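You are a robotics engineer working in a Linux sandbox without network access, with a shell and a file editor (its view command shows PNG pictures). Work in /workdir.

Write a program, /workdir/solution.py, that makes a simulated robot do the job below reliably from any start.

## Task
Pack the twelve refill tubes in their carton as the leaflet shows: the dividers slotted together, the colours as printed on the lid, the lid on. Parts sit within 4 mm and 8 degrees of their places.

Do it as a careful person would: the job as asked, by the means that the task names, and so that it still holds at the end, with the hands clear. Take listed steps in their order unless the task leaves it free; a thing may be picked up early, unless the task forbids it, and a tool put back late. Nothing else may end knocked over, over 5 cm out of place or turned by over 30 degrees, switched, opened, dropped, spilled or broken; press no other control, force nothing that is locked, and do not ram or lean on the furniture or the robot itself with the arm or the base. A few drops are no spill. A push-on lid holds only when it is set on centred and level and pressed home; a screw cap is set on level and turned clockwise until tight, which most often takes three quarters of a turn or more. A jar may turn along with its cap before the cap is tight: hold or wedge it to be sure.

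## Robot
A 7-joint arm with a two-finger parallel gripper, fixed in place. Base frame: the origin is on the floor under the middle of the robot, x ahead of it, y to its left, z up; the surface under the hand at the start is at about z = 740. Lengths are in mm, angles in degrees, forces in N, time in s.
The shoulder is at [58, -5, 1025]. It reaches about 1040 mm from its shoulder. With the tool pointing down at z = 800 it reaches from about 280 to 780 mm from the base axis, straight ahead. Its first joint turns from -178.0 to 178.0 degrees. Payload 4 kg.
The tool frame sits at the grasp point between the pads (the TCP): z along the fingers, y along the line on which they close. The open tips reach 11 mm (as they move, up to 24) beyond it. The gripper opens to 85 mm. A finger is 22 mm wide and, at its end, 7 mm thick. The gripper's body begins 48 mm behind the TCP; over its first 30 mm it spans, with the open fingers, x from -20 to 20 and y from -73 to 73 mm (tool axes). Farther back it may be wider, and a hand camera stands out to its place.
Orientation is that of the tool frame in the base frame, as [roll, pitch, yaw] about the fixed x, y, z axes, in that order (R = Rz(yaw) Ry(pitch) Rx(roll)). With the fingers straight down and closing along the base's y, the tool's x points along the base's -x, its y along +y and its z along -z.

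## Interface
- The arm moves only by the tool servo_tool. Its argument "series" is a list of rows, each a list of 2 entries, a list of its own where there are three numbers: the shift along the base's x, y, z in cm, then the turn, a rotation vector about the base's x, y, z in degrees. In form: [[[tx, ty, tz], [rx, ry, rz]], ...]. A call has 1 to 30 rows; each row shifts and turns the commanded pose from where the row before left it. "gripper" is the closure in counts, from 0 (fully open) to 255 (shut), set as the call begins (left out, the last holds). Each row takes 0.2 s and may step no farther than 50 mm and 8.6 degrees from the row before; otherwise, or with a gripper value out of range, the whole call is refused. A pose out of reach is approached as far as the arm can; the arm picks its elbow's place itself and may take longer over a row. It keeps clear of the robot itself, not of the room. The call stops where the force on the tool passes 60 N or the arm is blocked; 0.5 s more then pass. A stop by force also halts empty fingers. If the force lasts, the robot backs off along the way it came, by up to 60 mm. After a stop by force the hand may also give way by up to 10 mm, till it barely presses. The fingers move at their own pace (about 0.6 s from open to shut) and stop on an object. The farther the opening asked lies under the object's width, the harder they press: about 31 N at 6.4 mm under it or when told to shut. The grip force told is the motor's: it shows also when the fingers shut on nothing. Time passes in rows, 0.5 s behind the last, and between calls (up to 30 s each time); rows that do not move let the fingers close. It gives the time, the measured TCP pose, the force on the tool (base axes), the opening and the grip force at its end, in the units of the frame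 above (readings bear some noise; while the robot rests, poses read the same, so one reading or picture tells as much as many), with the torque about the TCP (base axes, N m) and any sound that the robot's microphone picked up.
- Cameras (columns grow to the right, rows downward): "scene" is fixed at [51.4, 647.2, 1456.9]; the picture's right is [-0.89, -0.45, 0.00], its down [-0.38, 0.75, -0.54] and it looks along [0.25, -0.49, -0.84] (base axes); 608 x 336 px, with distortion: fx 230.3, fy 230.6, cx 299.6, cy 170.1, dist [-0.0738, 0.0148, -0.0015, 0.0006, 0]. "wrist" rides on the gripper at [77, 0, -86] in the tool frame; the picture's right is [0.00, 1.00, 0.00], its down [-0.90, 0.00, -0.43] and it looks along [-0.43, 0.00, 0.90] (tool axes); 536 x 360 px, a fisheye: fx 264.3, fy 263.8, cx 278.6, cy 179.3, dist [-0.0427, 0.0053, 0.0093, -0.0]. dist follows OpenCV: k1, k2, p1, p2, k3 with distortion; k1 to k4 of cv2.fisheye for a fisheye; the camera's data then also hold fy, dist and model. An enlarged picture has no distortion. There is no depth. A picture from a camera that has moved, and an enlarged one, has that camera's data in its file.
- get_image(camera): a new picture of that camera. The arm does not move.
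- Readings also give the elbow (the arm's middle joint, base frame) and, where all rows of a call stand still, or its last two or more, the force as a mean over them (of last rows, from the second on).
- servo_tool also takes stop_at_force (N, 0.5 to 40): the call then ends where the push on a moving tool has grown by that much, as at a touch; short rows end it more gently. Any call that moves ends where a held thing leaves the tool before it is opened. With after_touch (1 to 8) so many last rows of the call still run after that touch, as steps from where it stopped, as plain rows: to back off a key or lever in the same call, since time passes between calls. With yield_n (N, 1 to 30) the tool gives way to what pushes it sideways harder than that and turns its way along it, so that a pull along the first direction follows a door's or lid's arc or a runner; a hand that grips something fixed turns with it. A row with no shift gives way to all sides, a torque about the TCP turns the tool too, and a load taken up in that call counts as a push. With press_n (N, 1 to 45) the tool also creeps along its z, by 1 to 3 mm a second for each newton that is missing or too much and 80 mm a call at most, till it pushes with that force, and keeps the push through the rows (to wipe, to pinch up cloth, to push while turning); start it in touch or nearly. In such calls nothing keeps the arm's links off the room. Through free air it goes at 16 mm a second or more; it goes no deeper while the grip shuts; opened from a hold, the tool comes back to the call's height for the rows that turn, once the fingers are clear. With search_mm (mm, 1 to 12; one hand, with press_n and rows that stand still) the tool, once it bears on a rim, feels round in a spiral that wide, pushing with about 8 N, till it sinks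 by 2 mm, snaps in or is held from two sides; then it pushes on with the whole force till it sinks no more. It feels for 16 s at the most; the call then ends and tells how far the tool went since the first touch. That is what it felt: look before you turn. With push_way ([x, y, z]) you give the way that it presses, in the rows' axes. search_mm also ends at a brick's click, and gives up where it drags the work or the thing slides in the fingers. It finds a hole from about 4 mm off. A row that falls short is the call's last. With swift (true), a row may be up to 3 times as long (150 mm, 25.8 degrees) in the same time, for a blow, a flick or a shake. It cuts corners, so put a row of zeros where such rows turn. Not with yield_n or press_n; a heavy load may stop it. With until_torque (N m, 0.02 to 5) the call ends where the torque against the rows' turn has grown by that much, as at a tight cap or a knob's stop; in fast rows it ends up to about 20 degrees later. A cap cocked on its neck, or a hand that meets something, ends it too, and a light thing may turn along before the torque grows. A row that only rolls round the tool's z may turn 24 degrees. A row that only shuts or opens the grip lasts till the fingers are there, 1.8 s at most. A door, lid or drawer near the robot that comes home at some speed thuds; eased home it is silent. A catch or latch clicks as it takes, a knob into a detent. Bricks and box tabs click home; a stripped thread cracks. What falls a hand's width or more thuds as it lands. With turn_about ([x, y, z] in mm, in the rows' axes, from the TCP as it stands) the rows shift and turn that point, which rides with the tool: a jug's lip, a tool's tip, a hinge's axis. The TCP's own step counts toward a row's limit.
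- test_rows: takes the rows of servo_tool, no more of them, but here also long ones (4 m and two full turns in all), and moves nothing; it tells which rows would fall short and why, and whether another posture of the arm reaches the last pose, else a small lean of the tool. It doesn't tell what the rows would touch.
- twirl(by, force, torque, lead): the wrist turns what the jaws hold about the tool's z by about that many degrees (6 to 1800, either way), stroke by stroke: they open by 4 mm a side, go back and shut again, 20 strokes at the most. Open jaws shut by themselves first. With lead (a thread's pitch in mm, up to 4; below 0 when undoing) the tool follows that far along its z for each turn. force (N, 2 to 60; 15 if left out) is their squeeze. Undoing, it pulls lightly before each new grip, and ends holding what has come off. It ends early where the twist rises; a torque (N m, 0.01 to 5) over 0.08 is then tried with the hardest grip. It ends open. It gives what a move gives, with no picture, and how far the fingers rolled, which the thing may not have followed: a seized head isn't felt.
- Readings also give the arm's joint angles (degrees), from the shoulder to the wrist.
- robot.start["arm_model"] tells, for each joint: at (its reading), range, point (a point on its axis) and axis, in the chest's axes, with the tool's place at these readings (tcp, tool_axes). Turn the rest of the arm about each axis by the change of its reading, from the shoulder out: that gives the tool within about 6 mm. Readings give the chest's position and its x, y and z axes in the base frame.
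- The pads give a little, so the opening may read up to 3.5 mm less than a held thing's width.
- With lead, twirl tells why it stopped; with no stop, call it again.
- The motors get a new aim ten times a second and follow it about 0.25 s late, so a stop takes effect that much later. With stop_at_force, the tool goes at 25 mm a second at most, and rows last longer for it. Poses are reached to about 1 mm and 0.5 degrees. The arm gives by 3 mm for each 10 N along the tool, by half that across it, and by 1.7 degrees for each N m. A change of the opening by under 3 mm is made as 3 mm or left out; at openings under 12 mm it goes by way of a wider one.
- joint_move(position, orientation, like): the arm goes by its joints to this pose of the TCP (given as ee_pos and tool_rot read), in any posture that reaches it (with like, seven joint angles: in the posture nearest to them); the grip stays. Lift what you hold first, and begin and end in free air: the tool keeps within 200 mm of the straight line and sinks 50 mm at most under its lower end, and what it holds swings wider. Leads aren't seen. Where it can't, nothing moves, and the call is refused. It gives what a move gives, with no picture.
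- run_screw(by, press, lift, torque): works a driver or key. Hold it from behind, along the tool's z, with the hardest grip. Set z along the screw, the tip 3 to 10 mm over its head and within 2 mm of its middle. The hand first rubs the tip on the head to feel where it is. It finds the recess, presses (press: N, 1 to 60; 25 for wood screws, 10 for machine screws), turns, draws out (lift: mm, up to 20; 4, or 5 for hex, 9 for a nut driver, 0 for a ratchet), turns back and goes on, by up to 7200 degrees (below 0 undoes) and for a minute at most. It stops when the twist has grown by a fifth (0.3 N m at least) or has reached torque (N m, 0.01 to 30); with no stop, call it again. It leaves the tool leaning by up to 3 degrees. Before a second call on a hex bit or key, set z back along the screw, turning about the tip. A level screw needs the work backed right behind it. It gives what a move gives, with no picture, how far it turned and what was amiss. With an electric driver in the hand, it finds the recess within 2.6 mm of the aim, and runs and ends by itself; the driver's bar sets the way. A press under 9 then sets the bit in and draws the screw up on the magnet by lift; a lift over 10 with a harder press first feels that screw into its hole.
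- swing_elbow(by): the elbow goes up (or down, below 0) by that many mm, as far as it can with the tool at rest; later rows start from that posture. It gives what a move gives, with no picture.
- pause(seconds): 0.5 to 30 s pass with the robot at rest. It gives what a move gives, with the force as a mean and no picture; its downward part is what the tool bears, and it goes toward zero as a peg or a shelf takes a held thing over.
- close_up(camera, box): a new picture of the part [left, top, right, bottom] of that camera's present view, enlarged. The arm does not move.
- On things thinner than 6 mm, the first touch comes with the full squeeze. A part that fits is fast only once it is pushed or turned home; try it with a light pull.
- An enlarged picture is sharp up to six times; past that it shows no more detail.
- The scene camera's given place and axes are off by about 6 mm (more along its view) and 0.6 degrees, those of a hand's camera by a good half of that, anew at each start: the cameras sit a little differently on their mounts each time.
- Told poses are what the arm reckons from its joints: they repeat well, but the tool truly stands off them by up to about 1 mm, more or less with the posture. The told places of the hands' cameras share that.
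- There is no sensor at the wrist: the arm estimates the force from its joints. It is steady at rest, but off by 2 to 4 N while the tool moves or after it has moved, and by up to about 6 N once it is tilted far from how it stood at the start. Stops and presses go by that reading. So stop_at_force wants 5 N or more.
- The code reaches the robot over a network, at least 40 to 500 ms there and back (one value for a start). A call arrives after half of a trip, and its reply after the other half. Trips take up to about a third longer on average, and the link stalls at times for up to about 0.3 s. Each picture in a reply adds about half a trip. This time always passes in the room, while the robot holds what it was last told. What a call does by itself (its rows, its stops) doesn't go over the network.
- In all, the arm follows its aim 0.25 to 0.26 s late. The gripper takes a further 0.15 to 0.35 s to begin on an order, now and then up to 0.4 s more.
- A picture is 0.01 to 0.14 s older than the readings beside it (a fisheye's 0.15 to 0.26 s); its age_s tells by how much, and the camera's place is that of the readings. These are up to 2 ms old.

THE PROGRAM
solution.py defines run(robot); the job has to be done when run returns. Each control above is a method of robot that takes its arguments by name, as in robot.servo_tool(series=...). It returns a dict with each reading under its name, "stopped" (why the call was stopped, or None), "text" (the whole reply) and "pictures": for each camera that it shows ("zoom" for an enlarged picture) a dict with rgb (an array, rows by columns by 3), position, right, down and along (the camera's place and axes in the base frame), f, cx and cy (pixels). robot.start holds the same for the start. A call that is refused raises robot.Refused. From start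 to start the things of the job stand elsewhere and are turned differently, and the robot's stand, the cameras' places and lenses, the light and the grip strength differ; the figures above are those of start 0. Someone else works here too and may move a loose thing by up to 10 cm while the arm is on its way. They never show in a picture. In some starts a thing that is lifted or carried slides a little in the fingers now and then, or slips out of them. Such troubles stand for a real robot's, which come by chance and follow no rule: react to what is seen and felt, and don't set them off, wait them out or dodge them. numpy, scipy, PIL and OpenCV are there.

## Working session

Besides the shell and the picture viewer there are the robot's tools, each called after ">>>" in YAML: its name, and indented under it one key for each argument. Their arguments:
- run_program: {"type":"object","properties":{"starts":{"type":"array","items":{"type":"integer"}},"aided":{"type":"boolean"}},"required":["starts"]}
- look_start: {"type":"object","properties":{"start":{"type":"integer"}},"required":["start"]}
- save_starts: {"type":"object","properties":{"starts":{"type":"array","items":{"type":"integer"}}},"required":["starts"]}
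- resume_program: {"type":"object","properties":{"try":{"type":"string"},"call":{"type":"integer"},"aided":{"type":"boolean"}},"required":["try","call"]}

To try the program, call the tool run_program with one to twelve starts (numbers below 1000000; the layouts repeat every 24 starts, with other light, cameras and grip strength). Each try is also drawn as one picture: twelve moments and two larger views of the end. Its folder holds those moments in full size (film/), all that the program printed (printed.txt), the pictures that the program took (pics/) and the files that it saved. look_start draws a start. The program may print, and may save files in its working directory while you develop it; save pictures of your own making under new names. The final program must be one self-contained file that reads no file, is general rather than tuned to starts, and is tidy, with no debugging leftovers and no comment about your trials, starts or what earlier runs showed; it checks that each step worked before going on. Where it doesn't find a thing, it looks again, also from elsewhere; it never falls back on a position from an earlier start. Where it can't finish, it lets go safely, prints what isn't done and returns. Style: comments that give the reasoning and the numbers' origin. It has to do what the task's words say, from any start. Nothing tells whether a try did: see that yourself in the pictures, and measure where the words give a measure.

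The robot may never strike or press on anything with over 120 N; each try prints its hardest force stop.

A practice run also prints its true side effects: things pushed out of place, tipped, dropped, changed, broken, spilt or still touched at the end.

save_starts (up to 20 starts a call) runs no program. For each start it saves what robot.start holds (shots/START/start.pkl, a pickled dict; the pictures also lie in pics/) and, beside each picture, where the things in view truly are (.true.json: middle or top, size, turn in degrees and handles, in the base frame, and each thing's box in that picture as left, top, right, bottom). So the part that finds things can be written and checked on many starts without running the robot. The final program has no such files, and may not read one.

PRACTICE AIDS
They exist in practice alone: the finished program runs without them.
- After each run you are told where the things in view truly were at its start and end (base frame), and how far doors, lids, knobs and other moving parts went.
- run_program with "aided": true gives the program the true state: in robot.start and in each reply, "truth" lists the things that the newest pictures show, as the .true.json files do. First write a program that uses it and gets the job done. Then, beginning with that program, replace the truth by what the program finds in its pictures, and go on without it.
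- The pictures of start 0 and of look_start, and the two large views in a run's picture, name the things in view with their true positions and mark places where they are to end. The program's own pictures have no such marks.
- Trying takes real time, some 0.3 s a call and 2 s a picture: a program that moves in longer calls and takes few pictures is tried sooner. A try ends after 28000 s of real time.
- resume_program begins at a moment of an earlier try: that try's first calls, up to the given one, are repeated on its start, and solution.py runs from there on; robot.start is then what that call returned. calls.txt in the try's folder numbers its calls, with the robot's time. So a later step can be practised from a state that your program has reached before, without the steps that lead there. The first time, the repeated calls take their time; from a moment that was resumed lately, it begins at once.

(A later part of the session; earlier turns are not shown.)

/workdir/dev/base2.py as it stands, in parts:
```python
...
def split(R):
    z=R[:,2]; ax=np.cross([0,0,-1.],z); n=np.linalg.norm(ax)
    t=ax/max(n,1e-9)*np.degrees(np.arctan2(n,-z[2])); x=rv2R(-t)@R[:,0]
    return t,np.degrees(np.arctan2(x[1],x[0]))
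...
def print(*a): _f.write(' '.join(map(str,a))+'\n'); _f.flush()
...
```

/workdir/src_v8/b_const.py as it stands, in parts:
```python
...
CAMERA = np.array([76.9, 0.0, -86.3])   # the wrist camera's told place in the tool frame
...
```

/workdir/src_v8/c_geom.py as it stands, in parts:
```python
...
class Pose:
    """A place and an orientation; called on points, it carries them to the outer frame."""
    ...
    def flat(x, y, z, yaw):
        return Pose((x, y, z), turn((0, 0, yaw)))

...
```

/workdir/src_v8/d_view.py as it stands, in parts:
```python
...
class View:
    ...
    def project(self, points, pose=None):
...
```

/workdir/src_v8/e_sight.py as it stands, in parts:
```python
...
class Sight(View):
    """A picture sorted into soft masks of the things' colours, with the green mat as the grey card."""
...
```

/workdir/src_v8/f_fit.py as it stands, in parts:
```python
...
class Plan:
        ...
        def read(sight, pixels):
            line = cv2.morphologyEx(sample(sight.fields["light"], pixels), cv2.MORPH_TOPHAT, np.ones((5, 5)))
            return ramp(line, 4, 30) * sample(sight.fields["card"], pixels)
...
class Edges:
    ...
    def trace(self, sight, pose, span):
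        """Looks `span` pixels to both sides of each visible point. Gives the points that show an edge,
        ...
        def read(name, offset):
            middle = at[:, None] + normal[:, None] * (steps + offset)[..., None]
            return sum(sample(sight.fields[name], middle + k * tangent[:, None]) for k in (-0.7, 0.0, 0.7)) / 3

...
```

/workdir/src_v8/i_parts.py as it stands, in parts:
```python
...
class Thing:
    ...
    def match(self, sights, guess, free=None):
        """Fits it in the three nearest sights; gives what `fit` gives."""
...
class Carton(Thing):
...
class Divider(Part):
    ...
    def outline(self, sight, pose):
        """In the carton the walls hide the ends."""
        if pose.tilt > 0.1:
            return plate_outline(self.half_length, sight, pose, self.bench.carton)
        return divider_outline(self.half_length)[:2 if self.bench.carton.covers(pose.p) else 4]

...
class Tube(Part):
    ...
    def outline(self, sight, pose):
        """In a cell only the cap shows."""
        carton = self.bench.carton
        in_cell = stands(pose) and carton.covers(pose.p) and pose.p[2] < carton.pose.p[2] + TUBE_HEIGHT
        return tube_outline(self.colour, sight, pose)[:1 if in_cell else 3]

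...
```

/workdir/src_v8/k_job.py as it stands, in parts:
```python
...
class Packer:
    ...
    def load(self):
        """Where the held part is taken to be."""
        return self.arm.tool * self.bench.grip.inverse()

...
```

View /workdir/tmp/a.png

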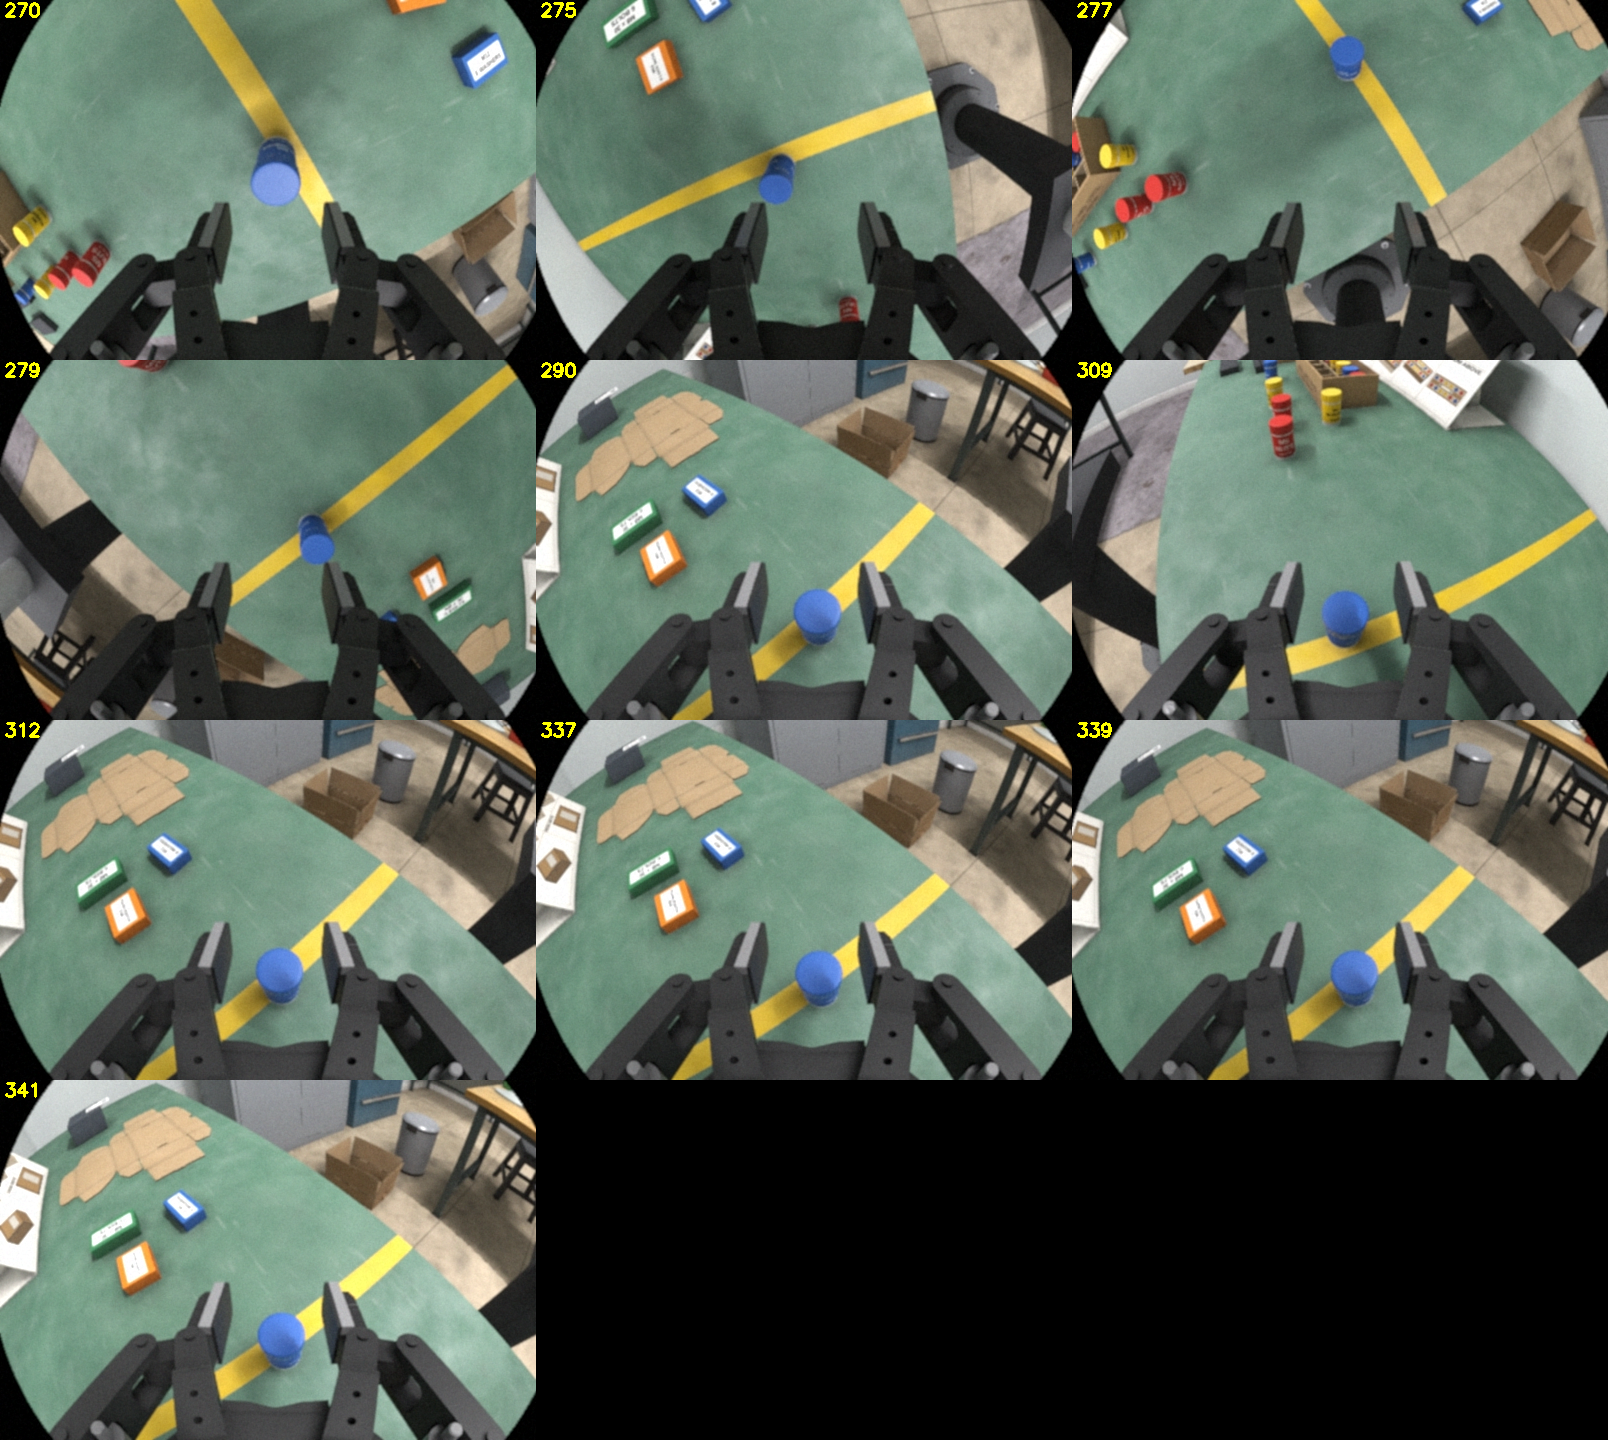

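```bash
cd /workdir; cat src/e_sight.py src/f_fit.py; sed -n '1,/^class Carton/p' src/i_parts.py
```

```text
def ramp(x, low, high):
    return np.clip((x - low) / (high - low), 0, 1).astype(np.float32)


def sample(field, pixels):
    pixels = np.asarray(pixels, np.float32)
    if not pixels.size:
        return np.zeros(pixels.shape[:-1])
    flat = pixels.reshape(-1, pixels.shape[-2], 2)
    return cv2.remap(field, flat, None, cv2.INTER_LINEAR).reshape(pixels.shape[:-1])


class Sight(View):
    """A picture sorted into soft masks of the things' colours, with the green mat as the grey card."""

    def __init__(self, picture, tool=None, opening=None, mat=None):
        super().__init__(picture, tool, opening)
        hue, saturation, value = np.moveaxis(cv2.cvtColor(self.rgb, cv2.COLOR_RGB2HSV), -1, 0)
        green = (hue > 38) & (hue < 100) & (saturation > 28) & (saturation < 160) & (value > 55)
        self.mat = np.median(self.rgb[green], 0) if green.sum() > 2000 else MAT if mat is None else mat
        r, g, b = np.moveaxis((self.rgb * (MAT / self.mat)).astype(np.float32), -1, 0)
        total = r + g + b + 12
        warm, sunny = (r - g) / total, (g - b) / total
        self.fields = {
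            "light": r,
            "red": ramp(warm - 1.2 * np.maximum(sunny - 0.03, 0), 0.06, 0.22),
            "blue": ramp(-sunny, 0.04, 0.16),
            "yellow": ramp(sunny - np.maximum(warm - 0.08, 0), 0.12, 0.22),
            "card": ramp(warm, 0.0, 0.04) * ramp(warm, 0.22, 0.17) * ramp(sunny, 0.02, 0.05) * ramp(sunny, 0.19, 0.15),
            "mat": ramp(warm, -0.02, -0.05) * ramp(sunny, -0.03, 0.0) * ramp(sunny, 0.15, 0.1),
            "white": ramp(np.minimum(np.minimum(r, g), b), 140, 170) * ramp(np.abs(warm) + np.abs(sunny), 0.08, 0.05)}
        # A blurred colour reaches far into a dark ground; weighted by its brightness, it ends at the true edge.
        self.fields.update({"lit " + name: self.fields[name] * np.maximum(r, b) / 100 for name in COLOURS + ("card",)})
        self.fields["hue"] = cv2.blur(g - b, (3, 3)) / np.maximum(cv2.blur(r - b, (3, 3)), 1)
        self.fields["dark"] = ramp(r, 75, 55)
        self.fields["grey"] = ramp(r, 105, 90) * ramp(np.abs(warm) + np.abs(sunny), 0.08, 0.05)
        self.fields["dot"] = np.maximum.reduce([self.fields[name] for name in COLOURS])
        plain = (1 - self.fields["mat"] - self.fields["dot"]).clip(0)
        self.fields["base"] = plain * ramp(np.minimum(np.minimum(r, g), b), 90, 130)
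        self.clear = np.ones((self.height, self.width), np.float32)
        if tool is not None:
            # The fisheye's picture is a disc, black from 1.07 focal lengths out.
            rows, columns = np.indices(self.clear.shape)
            self.clear[np.hypot(columns - self.centre[0], rows - self.centre[1]) > 1.07 * self.focal[0]] = 0
            for low, high in hand_boxes(opening)[:9]:
                self.hide(tool(box_corners(low - 1.5, high + 1.5)))

    def hide(self, points):
        """Leaves out the part of the picture that a convex thing covers; its edges bend in a fisheye."""
        share = np.linspace(0, 1, 7)[:, None, None, None]
        pixels = self.project(points[:, None] * share + points * (1 - share)).reshape(-1, 2)
        cv2.fillConvexPoly(self.clear, cv2.convexHull(pixels.round().astype(np.int32)), 0)

    def without(self, solids):
        """A copy in which these convex things are left out."""
        sight = copy(self)
        sight.clear = self.clear.copy()
        for corners in solids:
            sight.hide(corners)
        return sight

    def sees(self, points):
        return sample(self.clear, self.project(np.atleast_2d(points))) > 0.99


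# ---------------------------------------------------------------- coarse search and fine fit

class Plan:
    """A square of the table seen from straight above, pieced together from sights."""

    def __init__(self, centre, half, step=2.0):
        self.step = step
        ticks = np.arange(-half, half + step, step)
        self.xy = np.stack(np.meshgrid(ticks, ticks), -1) + np.asarray(centre)[:2]

    def pixels(self, sight, z):
        return sight.project(np.dstack([self.xy, np.full(self.xy.shape[:2], z)]))

    def layer(self, sights, z, read, unseen=0.0):
        """The mean over the sights of read(sight, pixels) on the level z; near sights count more."""
        total, weight = np.full(self.xy.shape[:2], 1e-3 * unseen), 1e-3
        for sight in sights:
            pixels = self.pixels(sight, z)
            share = sample(sight.clear, pixels) / (1 + ((self.xy - sight.pose.p[:2]) ** 2).sum(-1) / 250 ** 2) ** 2
            total, weight = total + share * read(sight, pixels), weight + share
        return (total / weight).astype(np.float32)

    def colour(self, sights, z, name, unseen=0.0):
        return self.layer(sights, z, lambda sight, pixels: sample(sight.fields[name], pixels), unseen)

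    def cut_edges(self, sights, z):
        """Card's cut edges face the light: brown lines under 10 mm wide, brighter than both sides."""
        def read(sight, pixels):
            line = cv2.morphologyEx(sample(sight.fields["light"], pixels), cv2.MORPH_TOPHAT, np.ones((5, 5)))
            return ramp(line, 4, 30) * sample(sight.fields["card"], pixels)
        return cv2.GaussianBlur(cv2.dilate(self.layer(sights, z, read), np.ones((3, 3))), (0, 0), 1.0)

    def covers(self, point, margin=25):
        return bool((self.xy[0, 0] + margin < point[:2]).all() and (point[:2] < self.xy[-1, -1] - margin).all())

    def within(self, pose, half_length, half_width):
        local = (self.xy - pose.p[:2]) @ pose.R[:2, :2]
        return (np.abs(local) < (half_length, half_width)).all(-1)

    def mean_under(self, layer, points, yaw):
        """For every place, the layer's mean under the points when they are put there, turned by yaw."""
        cells = np.round(points[:, :2] @ turn((0, 0, yaw))[:2, :2].T / self.step).astype(int)
        half = np.abs(cells).max()
        kernel = np.zeros((2 * half + 1, 2 * half + 1), np.float32)
        np.add.at(kernel, (cells[:, 1] + half, cells[:, 0] + half), 1 / len(points))
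        return cv2.filter2D(layer, -1, kernel, borderType=cv2.BORDER_CONSTANT)

    def best(self, score, yaws, z):
        """The flat pose with the highest score(yaw), and that score."""
        found = []
        for yaw in yaws:
            scores = score(yaw)
            at = np.unravel_index(scores.argmax(), scores.shape)
            found.append((Pose.flat(*self.xy[at], z, yaw), float(scores[at])))
        return max(found, key=lambda f: f[1])


class Edges:
    """Points on a thing's edges, in its own frame: `along` the edge, `out` across it, and the half
    width of a bright line there (0 for a step that falls outward)."""

    def __init__(self, field, points, along, out, half=0.0):
        self.field, self.points = field, np.asarray(points, float)
        self.along, self.out = (np.broadcast_to(np.asarray(v, float), self.points.shape) for v in (along, out))
        self.half = half

    def trace(self, sight, pose, span):
        """Looks `span` pixels to both sides of each visible point. Gives the points that show an edge,
        its pixels and normals, and how many points are visible."""
        at = sight.project(pose(self.points))
        seen = sample(sight.clear, at) > 0.99
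        if not seen.any():
            return np.zeros((0, 3)), np.zeros((0, 2)), np.zeros((0, 2)), 0
        points, at = self.points[seen], at[seen]
        tangent = unit(sight.project(pose(points + self.along[seen])) - at)
        normal = tangent[:, ::-1] * (1, -1)
        scale = ((sight.project(pose(points + self.out[seen])) - at) * normal).sum(1)
        normal *= np.where(scale < 0, -1, 1)[:, None]
        width = self.half * np.abs(scale)[:, None]
        steps = np.arange(-span, span + 0.01, 0.2)

        def read(name, offset):
            middle = at[:, None] + normal[:, None] * (steps + offset)[..., None]
            return sum(sample(sight.fields[name], middle + k * tangent[:, None]) for k in (-0.7, 0.0, 0.7)) / 3

        response = read(self.field, width - 0.7) - read(self.field, width + 0.7)
        if self.half:
            # Against white paper the line's outer side is a step up instead.
            response = np.maximum(response, -response * read("white", width + 2))
            rise = read(self.field, 0.7 - width) - read(self.field, -0.7 - width)
            response = (response + rise - 0.5 * np.abs(response - rise)) / 2
        response = ndimage.gaussian_filter1d(response, 1.5, axis=1)
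        peak = np.clip(response.argmax(1), 1, len(steps) - 2)
        before, top, after = (response[np.arange(len(peak)), peak + k] for k in (-1, 0, 1))
        ok = (top > (6 if self.field == "light" else 0.15)) & (top >= np.maximum(before, after))
        vertex = 0.1 * (after - before) / np.maximum(2 * top - before - after, 1e-6)
        marks = at + normal * (steps[peak] + vertex)[:, None]
        ok[ok] = sample(sight.clear, marks[ok]) > 0.99
        return points[ok], marks[ok], normal[ok], len(points)


# Which of a pose's three shifts and three turns a fit may change.
UPRIGHT, SHIFT, FLAT, LEVEL, FREE = [0, 1], [0, 1, 2], [0, 1, 5], [0, 1, 2, 5], [0, 1, 2, 3, 4, 5]


def six_of(values, free):
    six = np.zeros(6)
    six[free] = values
    return six


def misses(sight, pose, traced, camera=None):
    points, marks, normals, _ = traced
    return ((sight.project(pose(points), camera) - marks) * normals).sum(1)


def softened(errors, scale):
    """Residuals whose squares sum to the Cauchy loss, so that a stray mark counts for little."""
    return scale * np.sign(errors) * np.sqrt(np.log1p((errors / scale) ** 2))


def fit(sights, outline, pose, free=FLAT, spans=(6, 3, 2)):
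    """Moves the pose till the edges that outline(sight, pose) lists lie on those in the pictures.
    Gives the pose and, for each kind of edge, how many points agree and how many are visible."""
    for span in spans:
        traces = [[(sight, edges.trace(sight, pose, span)) for edges in outline(sight, pose)] for sight in sights]

        def residuals(values):
            moved = pose.moved(six_of(values, free))
            errors = np.concatenate([misses(sight, moved, traced) for row in traces for sight, traced in row])
            # The pull toward the guess keeps it from drifting along edges that do not fix it.
            return np.append(softened(errors, span / 4), values / 4)
        values = least_squares(residuals, np.zeros(len(free))).x
        pose = pose.moved(six_of(values, free))
    agree = np.array([[(np.abs(misses(sight, pose, traced)) < 1).sum() for sight, traced in row] for row in traces])
    visible = np.array([[traced[3] for _, traced in row] for row in traces])
    return pose, agree.sum(0), visible.sum(0)


def likeness(sights, part, carton, places, axes):
    """How well the sights agree with each of many poses of a part, 1 at most. Each of its probes is (field,
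    points, weight): points that should show that field, or not, if the weight is below 0. A sight counts as
    much as it shows of the part's face, since edge on it would match any thin line."""
    def placed(points):
        return places[:, None] + points @ axes.transpose(0, 2, 1)

    total, count = 0.0, 0.3
    for sight in sights:
        eyes = (sight.pose.p - places)[:, None] @ axes
        probes, face = part.probes(eyes), part.face_shown(eyes)
        for field, points, weight in probes:
            points = placed(points)
            pixels = sight.project(points)
            shown = sample(sight.clear, pixels) * ~carton.hides(points, sight.pose.p)
            total = total + face * weight * ((2 * sample(sight.fields[field], pixels) - 1) * shown).mean(1)
        count = count + face
    sunk = carton.pose.p[2] - 2 - places[:, 2] - (axes[:, 2] @ part.shape.T).min(1)
    return total / count - np.maximum(sunk, 0) / 40 - np.maximum(carton.fills(placed(probes[0][1])).mean(1) - 0.25, 0)


def jolted(axes, by):
    return Rotation.from_rotvec(np.radians(by)).as_matrix() @ axes


def hunt(sights, part, carton):
    """The likeliest poses of a part that may lie anyhow, best first, and the best one's likeness. They are
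    bred from the part's candidates, each a centre and axes."""
    random, middle = np.random.default_rng(0), part.body[0].mean(0)

    def score(centres, axes):
        return likeness(sights, part, carton, centres - axes @ middle, axes)

    candidates = [candidate for sight in sights for candidate in part.candidates(sight, random)]
    if not candidates:
        return [], 0.0
    centres, axes = map(np.array, zip(*candidates))
    # Each of the best climbs on its own, so that a good guess is not crowded out by a lucky one.
    best = np.argsort(-score(centres, axes))[:120]
    centres, axes = centres[best], axes[best]
    for size in np.geomspace(6, 0.4, 28):
        jolts = random.normal(0, size, (len(centres), 24, 6)) * (np.arange(24) > 0)[:, None]
        centres = (centres[:, None] + jolts[..., :3]).reshape(-1, 3)
        axes = jolted(np.repeat(axes, 24, 0), 1.5 * jolts[..., 3:].reshape(-1, 3))
        scores = score(centres, axes).reshape(-1, 24)
        keep = np.argsort(-scores.max(1))[:max(8, int(0.9 * len(scores)))]
        best = 24 * keep + scores.argmax(1)[keep]
        centres, axes = centres[best], axes[best]
    return [Pose(centre - R @ middle, R) for centre, R in zip(centres, axes)], float(scores.max())



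# ---------------------------------------------------------------- grips

SLIDES = (0, 11, 22, 33)    # first guesses at how far a part has slid down the 37 mm long pads


class Grip(Pose):
    """The tool's pose in a part's frame, with the openings at which it holds, comes near and lets go."""

    def __init__(self, pose, width, spread, release):
        super().__init__(pose.p, pose.R)
        self.width, self.spread, self.release = width, spread, release

    def at(self, pose):
        return Grip(pose, self.width, self.spread, self.release)

    def down_to(self, z):
        """Sunk till the hand's lowest corner is at this height of the part."""
        low = min(lowest(hand_boxes(opening), self) for opening in (self.width, self.spread))
        return self.at(self.shifted(UP * (z - low)))


def pinch(at, openings, lean, across=0.0, beyond=0.0):
    """A grip from above that closes along the part's y, with the fingertips `beyond` a point. The hand
    leans by `lean` about that line, and then by `across` about the part's length."""
    axes = turn((across, 0, 0)) @ hand_axes(0, lean)
    return Grip(Pose(at + axes[:, 2] * (beyond - tip_reach(openings[0])), axes), *openings)


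# ---------------------------------------------------------------- the things, as the job knows them

def spun(pose, angle):
    return pose.nudged([0, 0, 0, 0, 0, angle])


def stands(pose):
    return pose.tilt < 10


class Thing:
    """`pose` is where it was last seen and `known` whether it is taken to be there still. In its own
    frame, `shape` is points on it and `body` a box round it."""
    pose = None
    known = packed = lost = False

    def __init__(self, bench):
        self.bench = bench

    def free(self, pose):
        return FLAT

    def match(self, sights, guess, free=None):
        """Fits it in the three nearest sights; gives what `fit` gives."""
        sights = sorted((s for s in sights if s.sees(guess(self.shape[::5])).mean() > 0.1),
                        key=lambda s: np.linalg.norm(s.pose.p - guess.p))[:3] or sights[:1]
        # The first search spans 5 mm to each side, which is less than the way to any like edge.
        span = np.clip(5 * sights[0].focal[0] / np.linalg.norm(sights[0].pose.p - guess.p), 4, 10)
        pose, agree, visible = fit(sights, self.outline, guess, free or self.free(guess), (span, 4, 2))
        LOG('  fit', self.name, guess.local(pose.p), turn_of(guess.R.T @ pose.R), agree, visible, self.plausible(agree, visible))
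        return pose, agree, visible

    def best_match(self, sights, guesses, free=None):
        return max((self.match(sights, guess, free) for guess in guesses), key=lambda match: match[1].sum())

    def confirm(self, sights, guess, free=None):
        """The pose fitted from a guess; None if the sights do not bear it out."""
        pose, agree, visible = self.match(sights, guess, free)
        return pose if self.plausible(agree, visible) else None

    def has_left(self, sight):
        """Whether a picture from close by, which may show little of it, speaks against its pose."""
        far = np.linalg.norm(self.pose.p - sight.pose.p)
        before = [tube.corners() for tube in self.bench.loose()
                  if tube.known and np.linalg.norm(tube.pose.p - sight.pose.p) < far]
        pose, agree, visible = self.match([sight.without(before)], self.pose)
        if self.plausible(agree, visible):
            return np.linalg.norm(pose.p - self.pose.p) > 4
        return visible.sum() >= 15 and agree.sum() < 0.35 * visible.sum()

    def note(self, pose):
        """Takes a new pose, the same way round as before, or None for 'not there'."""
        self.known = pose is not None
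        if pose:
            self.pose = spun(pose, 180) if self.pose and pose.R[:, 0] @ self.pose.R[:, 0] < 0 else pose
            self.lost = False

    def now(self):
        return self.bench.carton.pose * self.place if self.packed else self.pose

    def corners(self, pose=None, margin=0.0):
        return (pose or self.now())(box_corners(self.body[0, 0] - margin, self.body[0, 1] + margin))

    def covers(self, point):
        return self.pose is not None and bool((np.abs(self.pose.local(point)) < self.body[0, 1])[:2].all())


class Carton(Thing):
```

```bash
cd /workdir; sed -n '/^def tube_outline/,/^def /p;/^def search_tubes/,/^def /p' src/g_things.py; cat dev/t71.py; cat dev/build.sh; cat dev/multi.py; cat runs/071_start1022/pics/270_wrist.json; sed -n 266,292p runs/071_start1022/calls.txt
```

```text
def tube_outline(colour, sight, pose):
    """The coloured silhouette: the outer arcs of the cap's top and the label's foot, and the two sides."""
    eye, out, top = pose.local(sight.pose.p), ring(1, 36), TUBE_HEIGHT / 2
    edges = []
    for radius, z, end in ((TUBE_RADIUS, top - 0.5, 1), (BODY_RADIUS, LABEL - top, -1)):
        arc = out[(out @ eye > radius) != (end * (eye[2] - z) > 0)]
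        edges.append(Edges("lit " + colour, radius * arc + UP * z, np.cross(UP, arc), arc))
    away = np.hypot(*eye[:2])
    side = np.degrees(np.arccos(min(TUBE_RADIUS / away, 1)))
    levels = [(TUBE_RADIUS, z) for z in (26, 22, 18)] + [(BODY_RADIUS, z) for z in (2, -4, -10, -16)]
    spots = [(r * heading(bearing(eye) + s * side), z) for s in (-1, 1) for r, z in levels if away > 40]
    points = np.array([p + UP * z for p, z in spots]).reshape(-1, 3)
    return edges + [Edges("lit " + colour, points, UP, unit(points * (1, 1, 0)))]


def search_tubes(sights, plan, table, colour):
def search_tubes(sights, plan, table, colour):
    """Places where a standing tube's colour fills its section at every height, best first."""
    disc = np.vstack([ring(r, 12) for r in (5, 9, 13)])
    levels = [plan.mean_under(plan.colour(sights, table + z, colour), disc, 0) for z in (12, 35, TUBE_HEIGHT)]
    score = np.minimum.reduce(levels) + 0.2 * levels[-1]
    peaks = np.argwhere((score == ndimage.maximum_filter(score, int(28 / plan.step))) & (score > 0.7))
    return [Pose((*plan.xy[i, j], table + TUBE_HEIGHT / 2)) for i, j in sorted(peaks, key=lambda at: -score[tuple(at)])]


def search_leaflet(sights, plan, table, facing):
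from load import *
import re
src=''.join(open(f).read() for f in sorted(__import__('glob').glob('/workdir/src/*.py')))
def LOG(*a): pass
exec(src)
T=[]
for a in sys.argv[1:]:
    run,ns=a.split(':'); C=calls(run)
    for n in map(int,ns.split(',')):
        last=[r for m,_,_,r in C if m<=n and 'ee_pos' in r][-1]; r=[r for m,_,_,r in C if m==n][0]; S=r['state']
        tool=Pose(last['ee_pos'],Rotation.from_euler('xyz',last['tool_rot'],degrees=True).as_matrix())
        s=Sight(r['pictures']['wrist'],tool,last['gripper_width']).remount(np.array(S['mount']))
        carton=Pose(*S['things'][19][0]); im=cv2.resize(s.rgb[...,::-1],None,fx=1.2,fy=1.2,interpolation=cv2.INTER_CUBIC)
        for k,e in enumerate(carton_outline()):
            for p in s.project(carton(e.points))[::3]: cv2.circle(im,tuple(((p+.5)*1.2-.5).round().astype(int)),0,[(0,255,0),(255,255,0),(255,0,255),(255,255,255)][k],-1)
        cv2.putText(im,str(n),(2,14),0,0.5,(0,255,255),1); T.append(im)
cv2.imwrite('/workdir/tmp/a.png',np.vstack([np.hstack(T[i:i+2]) for i in range(0,len(T),2)]))
cd /workdir && cat src/*.py dev/rec.py > solution.py && python3 -m py_compile solution.py && echo built
# multi.py RUN:CALL ...: one solution.py that can go on from any of these moments (CALL = a picture call; resume at the move before it)
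from load import *
import sys,os
os.system('sh /workdir/dev/build.sh'); T=[]
for a in sys.argv[1:]:
    run,n=a.split(':'); C=calls(run)
    n=min(m for m,name,_,r in C if m>=int(n) and 'state' in r and name=='get_image')
    S=[r for m,_,_,r in C if m==n][0]['state']; st=C[0][3]
    m,last=[(m,r) for m,_,_,r in C if m<=n and 'ee_pos' in r][-1]
    T.append((list(last['ee_pos']),{k:st[k] for k in ('arm_model','chest position','chest axes')},S)); print(run,m)
open('/workdir/solution.py','a').write(f'''
_T={T!r}
_S=[]
_rec=Rec.__init__
def _r(s,robot):
    _rec(s,robot); t=min(_T,key=lambda t:np.linalg.norm(np.subtract(t[0],robot.start['ee_pos']))); _S.append(t[2]); s.start=dict(t[1],**robot.start)
Rec.__init__=_r
def _survey(k): _restore(k,_S[0])
Packer.survey=_survey
''')
{"position": [637.0, -354.1, 945.0], "right": [-0.5002, -0.866, -0.0035], "down": [-0.7814, 0.4496, 0.4326], "along": [-0.373, 0.2192, -0.9016], "f": 264.3, "cx": 278.6, "cy": 179.3, "fy": 263.8, "dist": [-0.0427, 0.0053, 0.0093, -0.0], "model": "fisheye", "age_s": 0.233}266 555.5 s servo_tool
267 557.5 s swing_elbow
268 557.6 s get_image
269 578.6 s servo_tool
270 581.6 s servo_tool
271 581.7 s get_image
272 583.3 s servo_tool
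273 585.6 s servo_tool
274 590.1 s servo_tool
275 600.4 s joint_move
276 603.7 s servo_tool
277 603.8 s get_image
278 610.7 s servo_tool
279 610.8 s get_image
280 614.7 s servo_tool
281 614.8 s get_image
282 618.7 s servo_tool
283 618.8 s get_image
284 625.9 s servo_tool
285 626.0 s get_image
286 629.9 s servo_tool
287 630.0 s get_image
288 633.9 s servo_tool
289 634.0 s get_image
290 653.8 s servo_tool
291 655.2 s servo_tool
292 658.2 s swing_elbow
```

```bash
cd /workdir; cat src/d_view.py; sed -n '/^class Part/,/^class Divider/p' src/i_parts.py; cat dev/load.py | head -30
```

```text
# ---------------------------------------------------------------- pictures

class View:
    """One picture with its lens and its place. `mount` corrects the told place of the camera."""

    def __init__(self, picture, tool=None, opening=None):
        self.rgb = np.asarray(picture["rgb"])
        self.height, self.width = self.rgb.shape[:2]
        self.focal = np.array([picture["f"], picture.get("fy", picture["f"])])
        self.centre = np.array([picture["cx"], picture["cy"]])
        self.fisheye = picture.get("model") == "fisheye"
        self.dist = np.append(picture.get("dist", []), np.zeros(5))
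        axes = np.column_stack([picture["right"], picture["down"], picture["along"]])
        # The hand camera's place is reckoned from the TCP, so that what is seen and what is moved to agree.
        self.told = Pose(picture["position"] if tool is None else tool(CAMERA), Rotation.from_matrix(axes).as_matrix())
        self.pose = self.told
        self.tool, self.opening = tool, opening

    def remount(self, mount):
        self.pose = self.told.nudged(mount)
        return self

    def _fish(self, t):
        k = self.dist
        return 1 + t ** 2 * (k[0] + t ** 2 * (k[1] + t ** 2 * (k[2] + t ** 2 * k[3])))

    def _bend(self, a, b):
        k = self.dist
        r2 = np.minimum(a * a + b * b, 4.0)
        g = 1 + r2 * (k[0] + r2 * (k[1] + r2 * k[4]))
        return (a * g + 2 * k[2] * a * b + k[3] * (r2 + 2 * a * a),
                b * g + 2 * k[3] * a * b + k[2] * (r2 + 2 * b * b))

    def project(self, points, pose=None):
        x, y, z = np.moveaxis((pose or self.pose).local(points), -1, 0)
        if self.fisheye:
            r = np.maximum(np.hypot(x, y), 1e-9)
            t = np.minimum(np.arctan2(r, z), 1.5)
            scale = t * self._fish(t) / r
            a, b = x * scale, y * scale
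        else:
            z = np.maximum(z, 1.0)
            a, b = self._bend(x / z, y / z)
        return np.stack([a, b], -1) * self.focal + self.centre

    def rays(self, pixels):
        a, b = np.moveaxis((np.asarray(pixels, float) - self.centre) / self.focal, -1, 0)
        if self.fisheye:
            t = seen = np.maximum(np.hypot(a, b), 1e-9)
            for _ in range(6):
                t = seen / self._fish(t)
            d = [a / seen * np.sin(t), b / seen * np.sin(t), np.cos(t)]
        else:
            x, y = a, b
            for _ in range(8):
                bent = self._bend(x, y)
                x, y = x + a - bent[0], y + b - bent[1]
            d = [x, y, np.ones_like(x)]
        return unit(np.stack(d, -1)) @ self.pose.R.T

    def on_level(self, pixels, z):
        """Where the rays of these pixels meet the level plane at height z."""
        d = self.rays(pixels)
        return self.pose.p + d * ((z - self.pose.p[2]) / np.minimum(d[..., 2], -0.02))[..., None]

class Part(Thing):
    """A thing to be packed. `places` are where its kind goes, in the carton's frame, and `play` how far off
    it can be while in one. The fingers may be made to let go `drop` short of it, and a touch that comes
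    earlier than `leeway` means that it has missed. When it falls it ends near one of its `postures`, and
    no farther off than `strays_by`; it is then believed in from a likeness of `likely` on."""
    place = None
    look_from, strays_by, likely = 10.0, 250.0, 0.3

    def turns(self, pose):
        """The turns about its own z that leave it the same."""
        return (0, 180)

    def settled(self, grip):
        """The grip as it is once the fingers have closed."""
        return grip

    def depth_to_spare(self, grip):
        """How far short of a grip the fingers may be stopped, by something lying beside it, and still take it."""
        return 0.0

    def approach(self, pose, grip):
        """The way from which the hand comes for the last 30 mm."""
        return UP

    def is_ready(self):
        return stands(self.pose)

    def steady(self):
        """Whether it lies so that, if it is missed, it will have been moved and not upset."""
        return False

    def astray(self):
        """Out of its usual place, where it may be in the way or be upset."""
        return not self.is_ready() or self.bench.carton.covers(self.pose.p)

    def rank(self, place):
        """Parts nearest the carton go first, so that none is carried over the others."""
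        return np.linalg.norm(self.pose.p - self.bench.carton.pose.p)

    def off(self, place):
        return np.abs((self.bench.carton.pose * place).local(self.pose.p))

    def sits(self, place):
        return self.known and self.pose.tilt < 3 and (self.off(place) < self.play).all()

    def tops(self):
        """Points that fingertips may rest over to slide it along, each with a cost."""
        return [(0.0, self.pose(self.body[0].mean(0)))]

    def strokes(self, shift):
        """Ways to slide it, as (cost, the hand's axes, the stroke). The hand leans outward for more reach, or
        away from what the part is drawn off."""
        towards = self.bench.reach.polar(self.pose.p)[1], bearing(-shift)
        for yaw, (lean, toward) in product(range(0, 360, 15), [(0, 0), *product(range(10, 61, 10), towards)]):
            yield 0.5 * lean, hand_axes(bearing(shift) + yaw, lean, toward), shift

    def pushes(self):
        """Ways to push it once it has fallen, as (one of its own axes, how far)."""
        return []

    def asides(self):
        """Poses to let go of it in when nothing better can be reached, to be taken anew from where it falls."""
        return []

    def in_hand(self, sight, believed):
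        """Where it is in the fingers, if a picture tells that better than the way it was taken."""
        return None

    def face_shown(self, eyes):
        return 1.0

    def candidates(self, sight, random, count=8000):
        """Strewn on its colour, in and near its postures, on the table and up to the rim's height over it."""
        table, half = self.bench.table, np.ptp(self.body[0], axis=0) / 2
        pixels = np.argwhere(sight.fields[self.colour] * sight.clear > 0.6)[:, ::-1]
        strayed = np.linalg.norm((sight.on_level(pixels, table + 25) - self.pose.p)[:, :2], axis=1)
        pixels = pixels[strayed < self.strays_by]
        if not len(pixels):
            return []
        axes = jolted(random.choice(self.postures, count), random.uniform(0, 360, (count, 1)) * UP)
        axes = jolted(axes, random.normal(0, 20, (count, 3)) * random.integers(0, 2, (count, 1)))
        heights = table + np.abs(axes[:, 2]) @ half + random.uniform(-35, CARTON[2], count).clip(0)
        return zip(sight.on_level(random.choice(pixels, count), heights), axes)

    def lookalikes(self):
        return []

    def at_rest(self, sights, pose):
        """A fallen one's fitted pose, put right where the pictures leave it open."""
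        return pose

    def bared(self, sight):
        """A copy of the sight without the things that look like it."""
        return sight.without([thing.corners(margin=1.0) for thing in self.lookalikes()
                              if thing is not self and thing.pose and not thing.lost])

    def grounded(self, pose, within):
        """On the table or the carton's floor, unless it is higher than that by more than `within`."""
        gap = lowest(self.body, pose) - self.bench.table - FLOOR * self.bench.carton.covers(pose.p)
        return pose.shifted(-UP * gap) if gap < within else pose

    def search_fallen(self, sights, look_round):
        self.search_places(sights)
        if not self.known:
            self.search_anyhow(sights, look_round)

    def search_places(self, sights):
        """It may have fallen into one of the carton's free places."""
        for place in self.places:
            if not self.known and not self.bench.packed_at(place):
                self.note(self.confirm(sights, self.bench.carton.pose * place))

    def search_anyhow(self, sights, look_round):
        """Looks for it in any pose: first in these sights, then from close by."""
        bench = self.bench
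        guesses, score = hunt([self.bared(sight) for sight in sights], self, bench.carton)
        LOG('hunt', self.name, *guesses[:1], score)
        if score < self.likely - 0.05:
            return
        sights = look_round(guesses[0](self.body[0].mean(0)), 45)
        for rack in bench.racks:
            rack.refresh(sights)
        sights = [self.bared(sight) for sight in sights]
        guesses, score = hunt(sights, self, bench.carton)
        LOG('hunt', self.name, *guesses[:1], score)
        if score > self.likely:
            pose, agree, visible = self.best_match(sights, guesses, FREE)
            kept = self.likeness(sights, pose) / score
            LOG('fallen', pose, agree, visible, kept)
            if agree.sum() >= max(30, 0.5 * visible.sum()) and kept > 0.6:
                self.note(self.grounded(self.at_rest(sights, pose), 4))

    def likeness(self, sights, pose):
        return likeness(sights, self, self.bench.carton, pose.p[None], pose.R[None])[0]


class Divider(Part):
import pickle,numpy as np,cv2,sys,os
np.set_printoptions(precision=2,suppress=True,linewidth=200)
def calls(run):
    out=[]
    with open(f'/workdir/runs/{run}/calls.pkl','rb') as f:
        while True:
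            try: out.append(pickle.load(f))
            except EOFError: break
    return out
def pics(run):
    """(call number, picture, last reading, truth)"""
    out=[];last=None
    for n,name,kw,r in calls(run):
        if 'ee_pos' in r: last=r
        if n>0:
            for c,P in (r.get('pictures') or {}).items(): out.append((n,P,last,r.get('truth')))
    return out
```

```bash
cd /workdir; sed -n 250,345p runs/071_start1022/calls.txt | awk '{printf "%s:%s:%s  ", $1,$2,substr($4,1,3)}'; echo; python3 - <<'E'
import glob,json
F=sorted(glob.glob('/workdir/runs/071_start1022/pics/*_wrist.json'),key=lambda f:int(f.split('/')[-1].split('_')[0]))
for f in F:
    d=json.load(open(f)); p=d['position']; n=int(f.split('/')[-1].split('_')[0])
    if 250<n<350: print(n,[round(x) for x in p],[round(x,2) for x in d['along']])
E
```

```text
250:502.1:swi  251:502.2:get  252:508.0:ser  253:508.2:get  254:515.1:ser  255:515.3:get  256:519.2:ser  257:519.3:get  258:523.2:ser  259:523.3:get  260:530.3:ser  261:530.5:get  262:534.4:ser  263:534.5:get  264:538.4:ser  265:538.5:get  266:555.5:ser  267:557.5:swi  268:557.6:get  269:578.6:ser  270:581.6:ser  271:581.7:get  272:583.3:ser  273:585.6:ser  274:590.1:ser  275:600.4:joi  276:603.7:ser  277:603.8:get  278:610.7:ser  279:610.8:get  280:614.7:ser  281:614.8:get  282:618.7:ser  283:618.8:get  284:625.9:ser  285:626.0:get  286:629.9:ser  287:630.0:get  288:633.9:ser  289:634.0:get  290:653.8:ser  291:655.2:ser  292:658.2:swi  293:658.3:get  294:670.0:ser  295:670.1:get  296:681.5:ser  297:681.6:get  298:682.8:ser  299:687.6:ser  300:689.3:ser  301:691.7:ser  302:705.1:ser  303:707.6:ser  304:709.5:swi  305:709.6:get  306:710.7:ser  307:716.8:ser  308:718.0:ser  309:720.4:ser  310:724.4:ser  311:724.5:get  312:730.1:ser  313:730.2:get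  314:734.1:ser  315:734.2:get  316:738.1:ser  317:738.2:get  318:745.1:ser  319:745.3:get  320:749.2:ser  321:749.3:get  322:753.2:ser  323:753.4:get  324:756.6:ser  325:759.6:ser  326:759.7:get  327:760.9:ser  328:766.7:ser  329:768.4:ser  330:771.0:ser  331:776.8:ser  332:779.0:swi  333:779.2:get  334:780.3:ser  335:786.3:ser  336:787.5:ser  337:789.7:ser  338:789.8:get  339:791.9:ser  340:797.3:ser  341:797.4:get  342:798.6:ser  343:802.8:ser  344:802.9:get  345:804.7:ser  
251 [515, -163, 969] [-0.03, 0.09, -1.0]
254 [514, -163, 901] [-0.03, 0.09, -1.0]
258 [760, 327, 1004] [-0.04, -0.09, -0.99]
261 [729, 238, 1044] [-0.04, -0.09, -0.99]
264 [760, 328, 935] [-0.04, -0.08, -1.0]
267 [760, 328, 961] [-0.04, -0.08, -1.0]
270 [637, -354, 945] [-0.37, 0.22, -0.9]
272 [686, 96, 1175] [0.17, 0.02, -0.99]
275 [493, -409, 1012] [0.16, 0.4, -0.9]
277 [488, -265, 1032] [-0.08, 0.05, -1.0]
279 [621, -204, 1011] [-0.29, -0.32, -0.9]
281 [492, -408, 1011] [0.16, 0.4, -0.9]
283 [487, -263, 1032] [-0.08, 0.05, -1.0]
285 [620, -203, 1011] [-0.29, -0.32, -0.9]
290 [601, -277, 969] [-0.35, -0.42, -0.84]
292 [686, 97, 1174] [0.17, 0.02, -0.99]
294 [492, -409, 1011] [0.16, 0.4, -0.9]
296 [488, -264, 1032] [-0.08, 0.05, -1.0]
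298 [620, -204, 1011] [-0.29, -0.32, -0.9]
301 [492, -408, 1011] [0.16, 0.4, -0.9]
303 [487, -264, 1032] [-0.08, 0.05, -1.0]
305 [620, -203, 1010] [-0.29, -0.32, -0.9]
309 [546, -362, 969] [0.24, 0.52, -0.82]
312 [600, -275, 969] [-0.34, -0.42, -0.84]
319 [686, 96, 1175] [0.16, 0.02, -0.99]
321 [493, -408, 1012] [0.16, 0.4, -0.9]
323 [488, -262, 1032] [-0.08, 0.05, -1.0]
326 [620, -202, 1011] [-0.29, -0.33, -0.9]
328 [495, -407, 1012] [0.16, 0.4, -0.9]
330 [488, -263, 1032] [-0.08, 0.05, -1.0]
332 [621, -202, 1010] [-0.29, -0.32, -0.9]
337 [596, -272, 970] [-0.3, -0.47, -0.83]
339 [600, -276, 970] [-0.34, -0.44, -0.83]
341 [596, -272, 969] [-0.31, -0.47, -0.83]
```

```bash
cd /workdir/dev; cat > t72.py <<'E'
import sys,glob,json,cv2,numpy as np
np.set_printoptions(precision=2,suppress=True,linewidth=200)
src=''.join(open(f).read() for f in sorted(glob.glob('/workdir/src/*.py')))
def LOG(*a): print(*a)
exec(src)
def sight(run,n,opening=48.0):
    f=f'/workdir/runs/{run}/pics/{n:03d}_wrist.'
    d=json.load(open(f+'json')); d['rgb']=cv2.imread(f+'png')[...,::-1].copy()
    A=np.column_stack([d['right'],d['down'],d['along']]); B=np.array([[0,1,0],[-0.9,0,-0.43],[-0.43,0,0.9]]).T
    R=Rotation.from_matrix(A@np.linalg.inv(B)).as_matrix(); tool=Pose(np.array(d['position'])-R@CAMERA,R)
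    return Sight(d,tool,opening)
if __name__=='__main__':
    T=[]
    class B: pass
    b=B(); b.carton=Carton(b); b.carton.pose=Pose.flat(723,185,740,-91)
    t=Tube(b,'blue'); g=Pose((570,-315,770))
    for n in (270,275,277,279,290,309,337,341):
        s=sight('071_start1022',n); print(n,end=' ')
        pose,a,v=t.match([s],g)
        c=s.project(pose.p).round().astype(int); k=5; h=40
        ims=[s.rgb[...,::-1],np.dstack([s.fields['lit blue']*150]*3).clip(0,255).astype(np.uint8)]
        row=[]
        for im in ims:
            im=cv2.resize(im[c[1]-h:c[1]+h,c[0]-h:c[0]+h],None,fx=k,fy=k,interpolation=cv2.INTER_CUBIC)
            for e in t.outline(s,pose):
                for p in s.project(pose(e.points)): cv2.circle(im,tuple(((p-c+h+.5)*k-.5).round().astype(int)),1,(0,255,0),-1)
                for p in e.trace(s,pose,2)[1]: cv2.circle(im,tuple(((p-c+h+.5)*k-.5).round().astype(int)),1,(0,0,255),-1)
            row.append(im)
        T.append(np.hstack(row))
    cv2.imwrite('/workdir/tmp/a.png',np.vstack([np.hstack(T[i:i+2]) for i in range(0,len(T),2)]))
E
python3 t72.py
```

```text
270   fit blue tube [3.48 1.67 0.  ] [0. 0. 0.] [ 0 11  7] [20 16 14] False
275   fit blue tube [-0.23 -2.06  0.  ] [0. 0. 0.] [ 1 14 13] [17 17 14] True
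277   fit blue tube [5.13 0.24 0.  ] [0. 0. 0.] [ 5 17 14] [19 17 14] True
279   fit blue tube [2.75 5.17 0.  ] [0. 0. 0.] [10 10  7] [18 16 14] True
290   fit blue tube [-3.67 -5.14  0.  ] [0. 0. 0.] [ 4 15 13] [21 15 14] True
309   fit blue tube [1.26 5.99 0.  ] [0. 0. 0.] [22  0  6] [22 16 14] True
337   fit blue tube [-3.01 -5.52  0.  ] [0. 0. 0.] [ 5 15 11] [21 15 14] True
341   fit blue tube [-2.63 -5.51  0.  ] [0. 0. 0.] [ 5 14 13] [21 15 14] True
```

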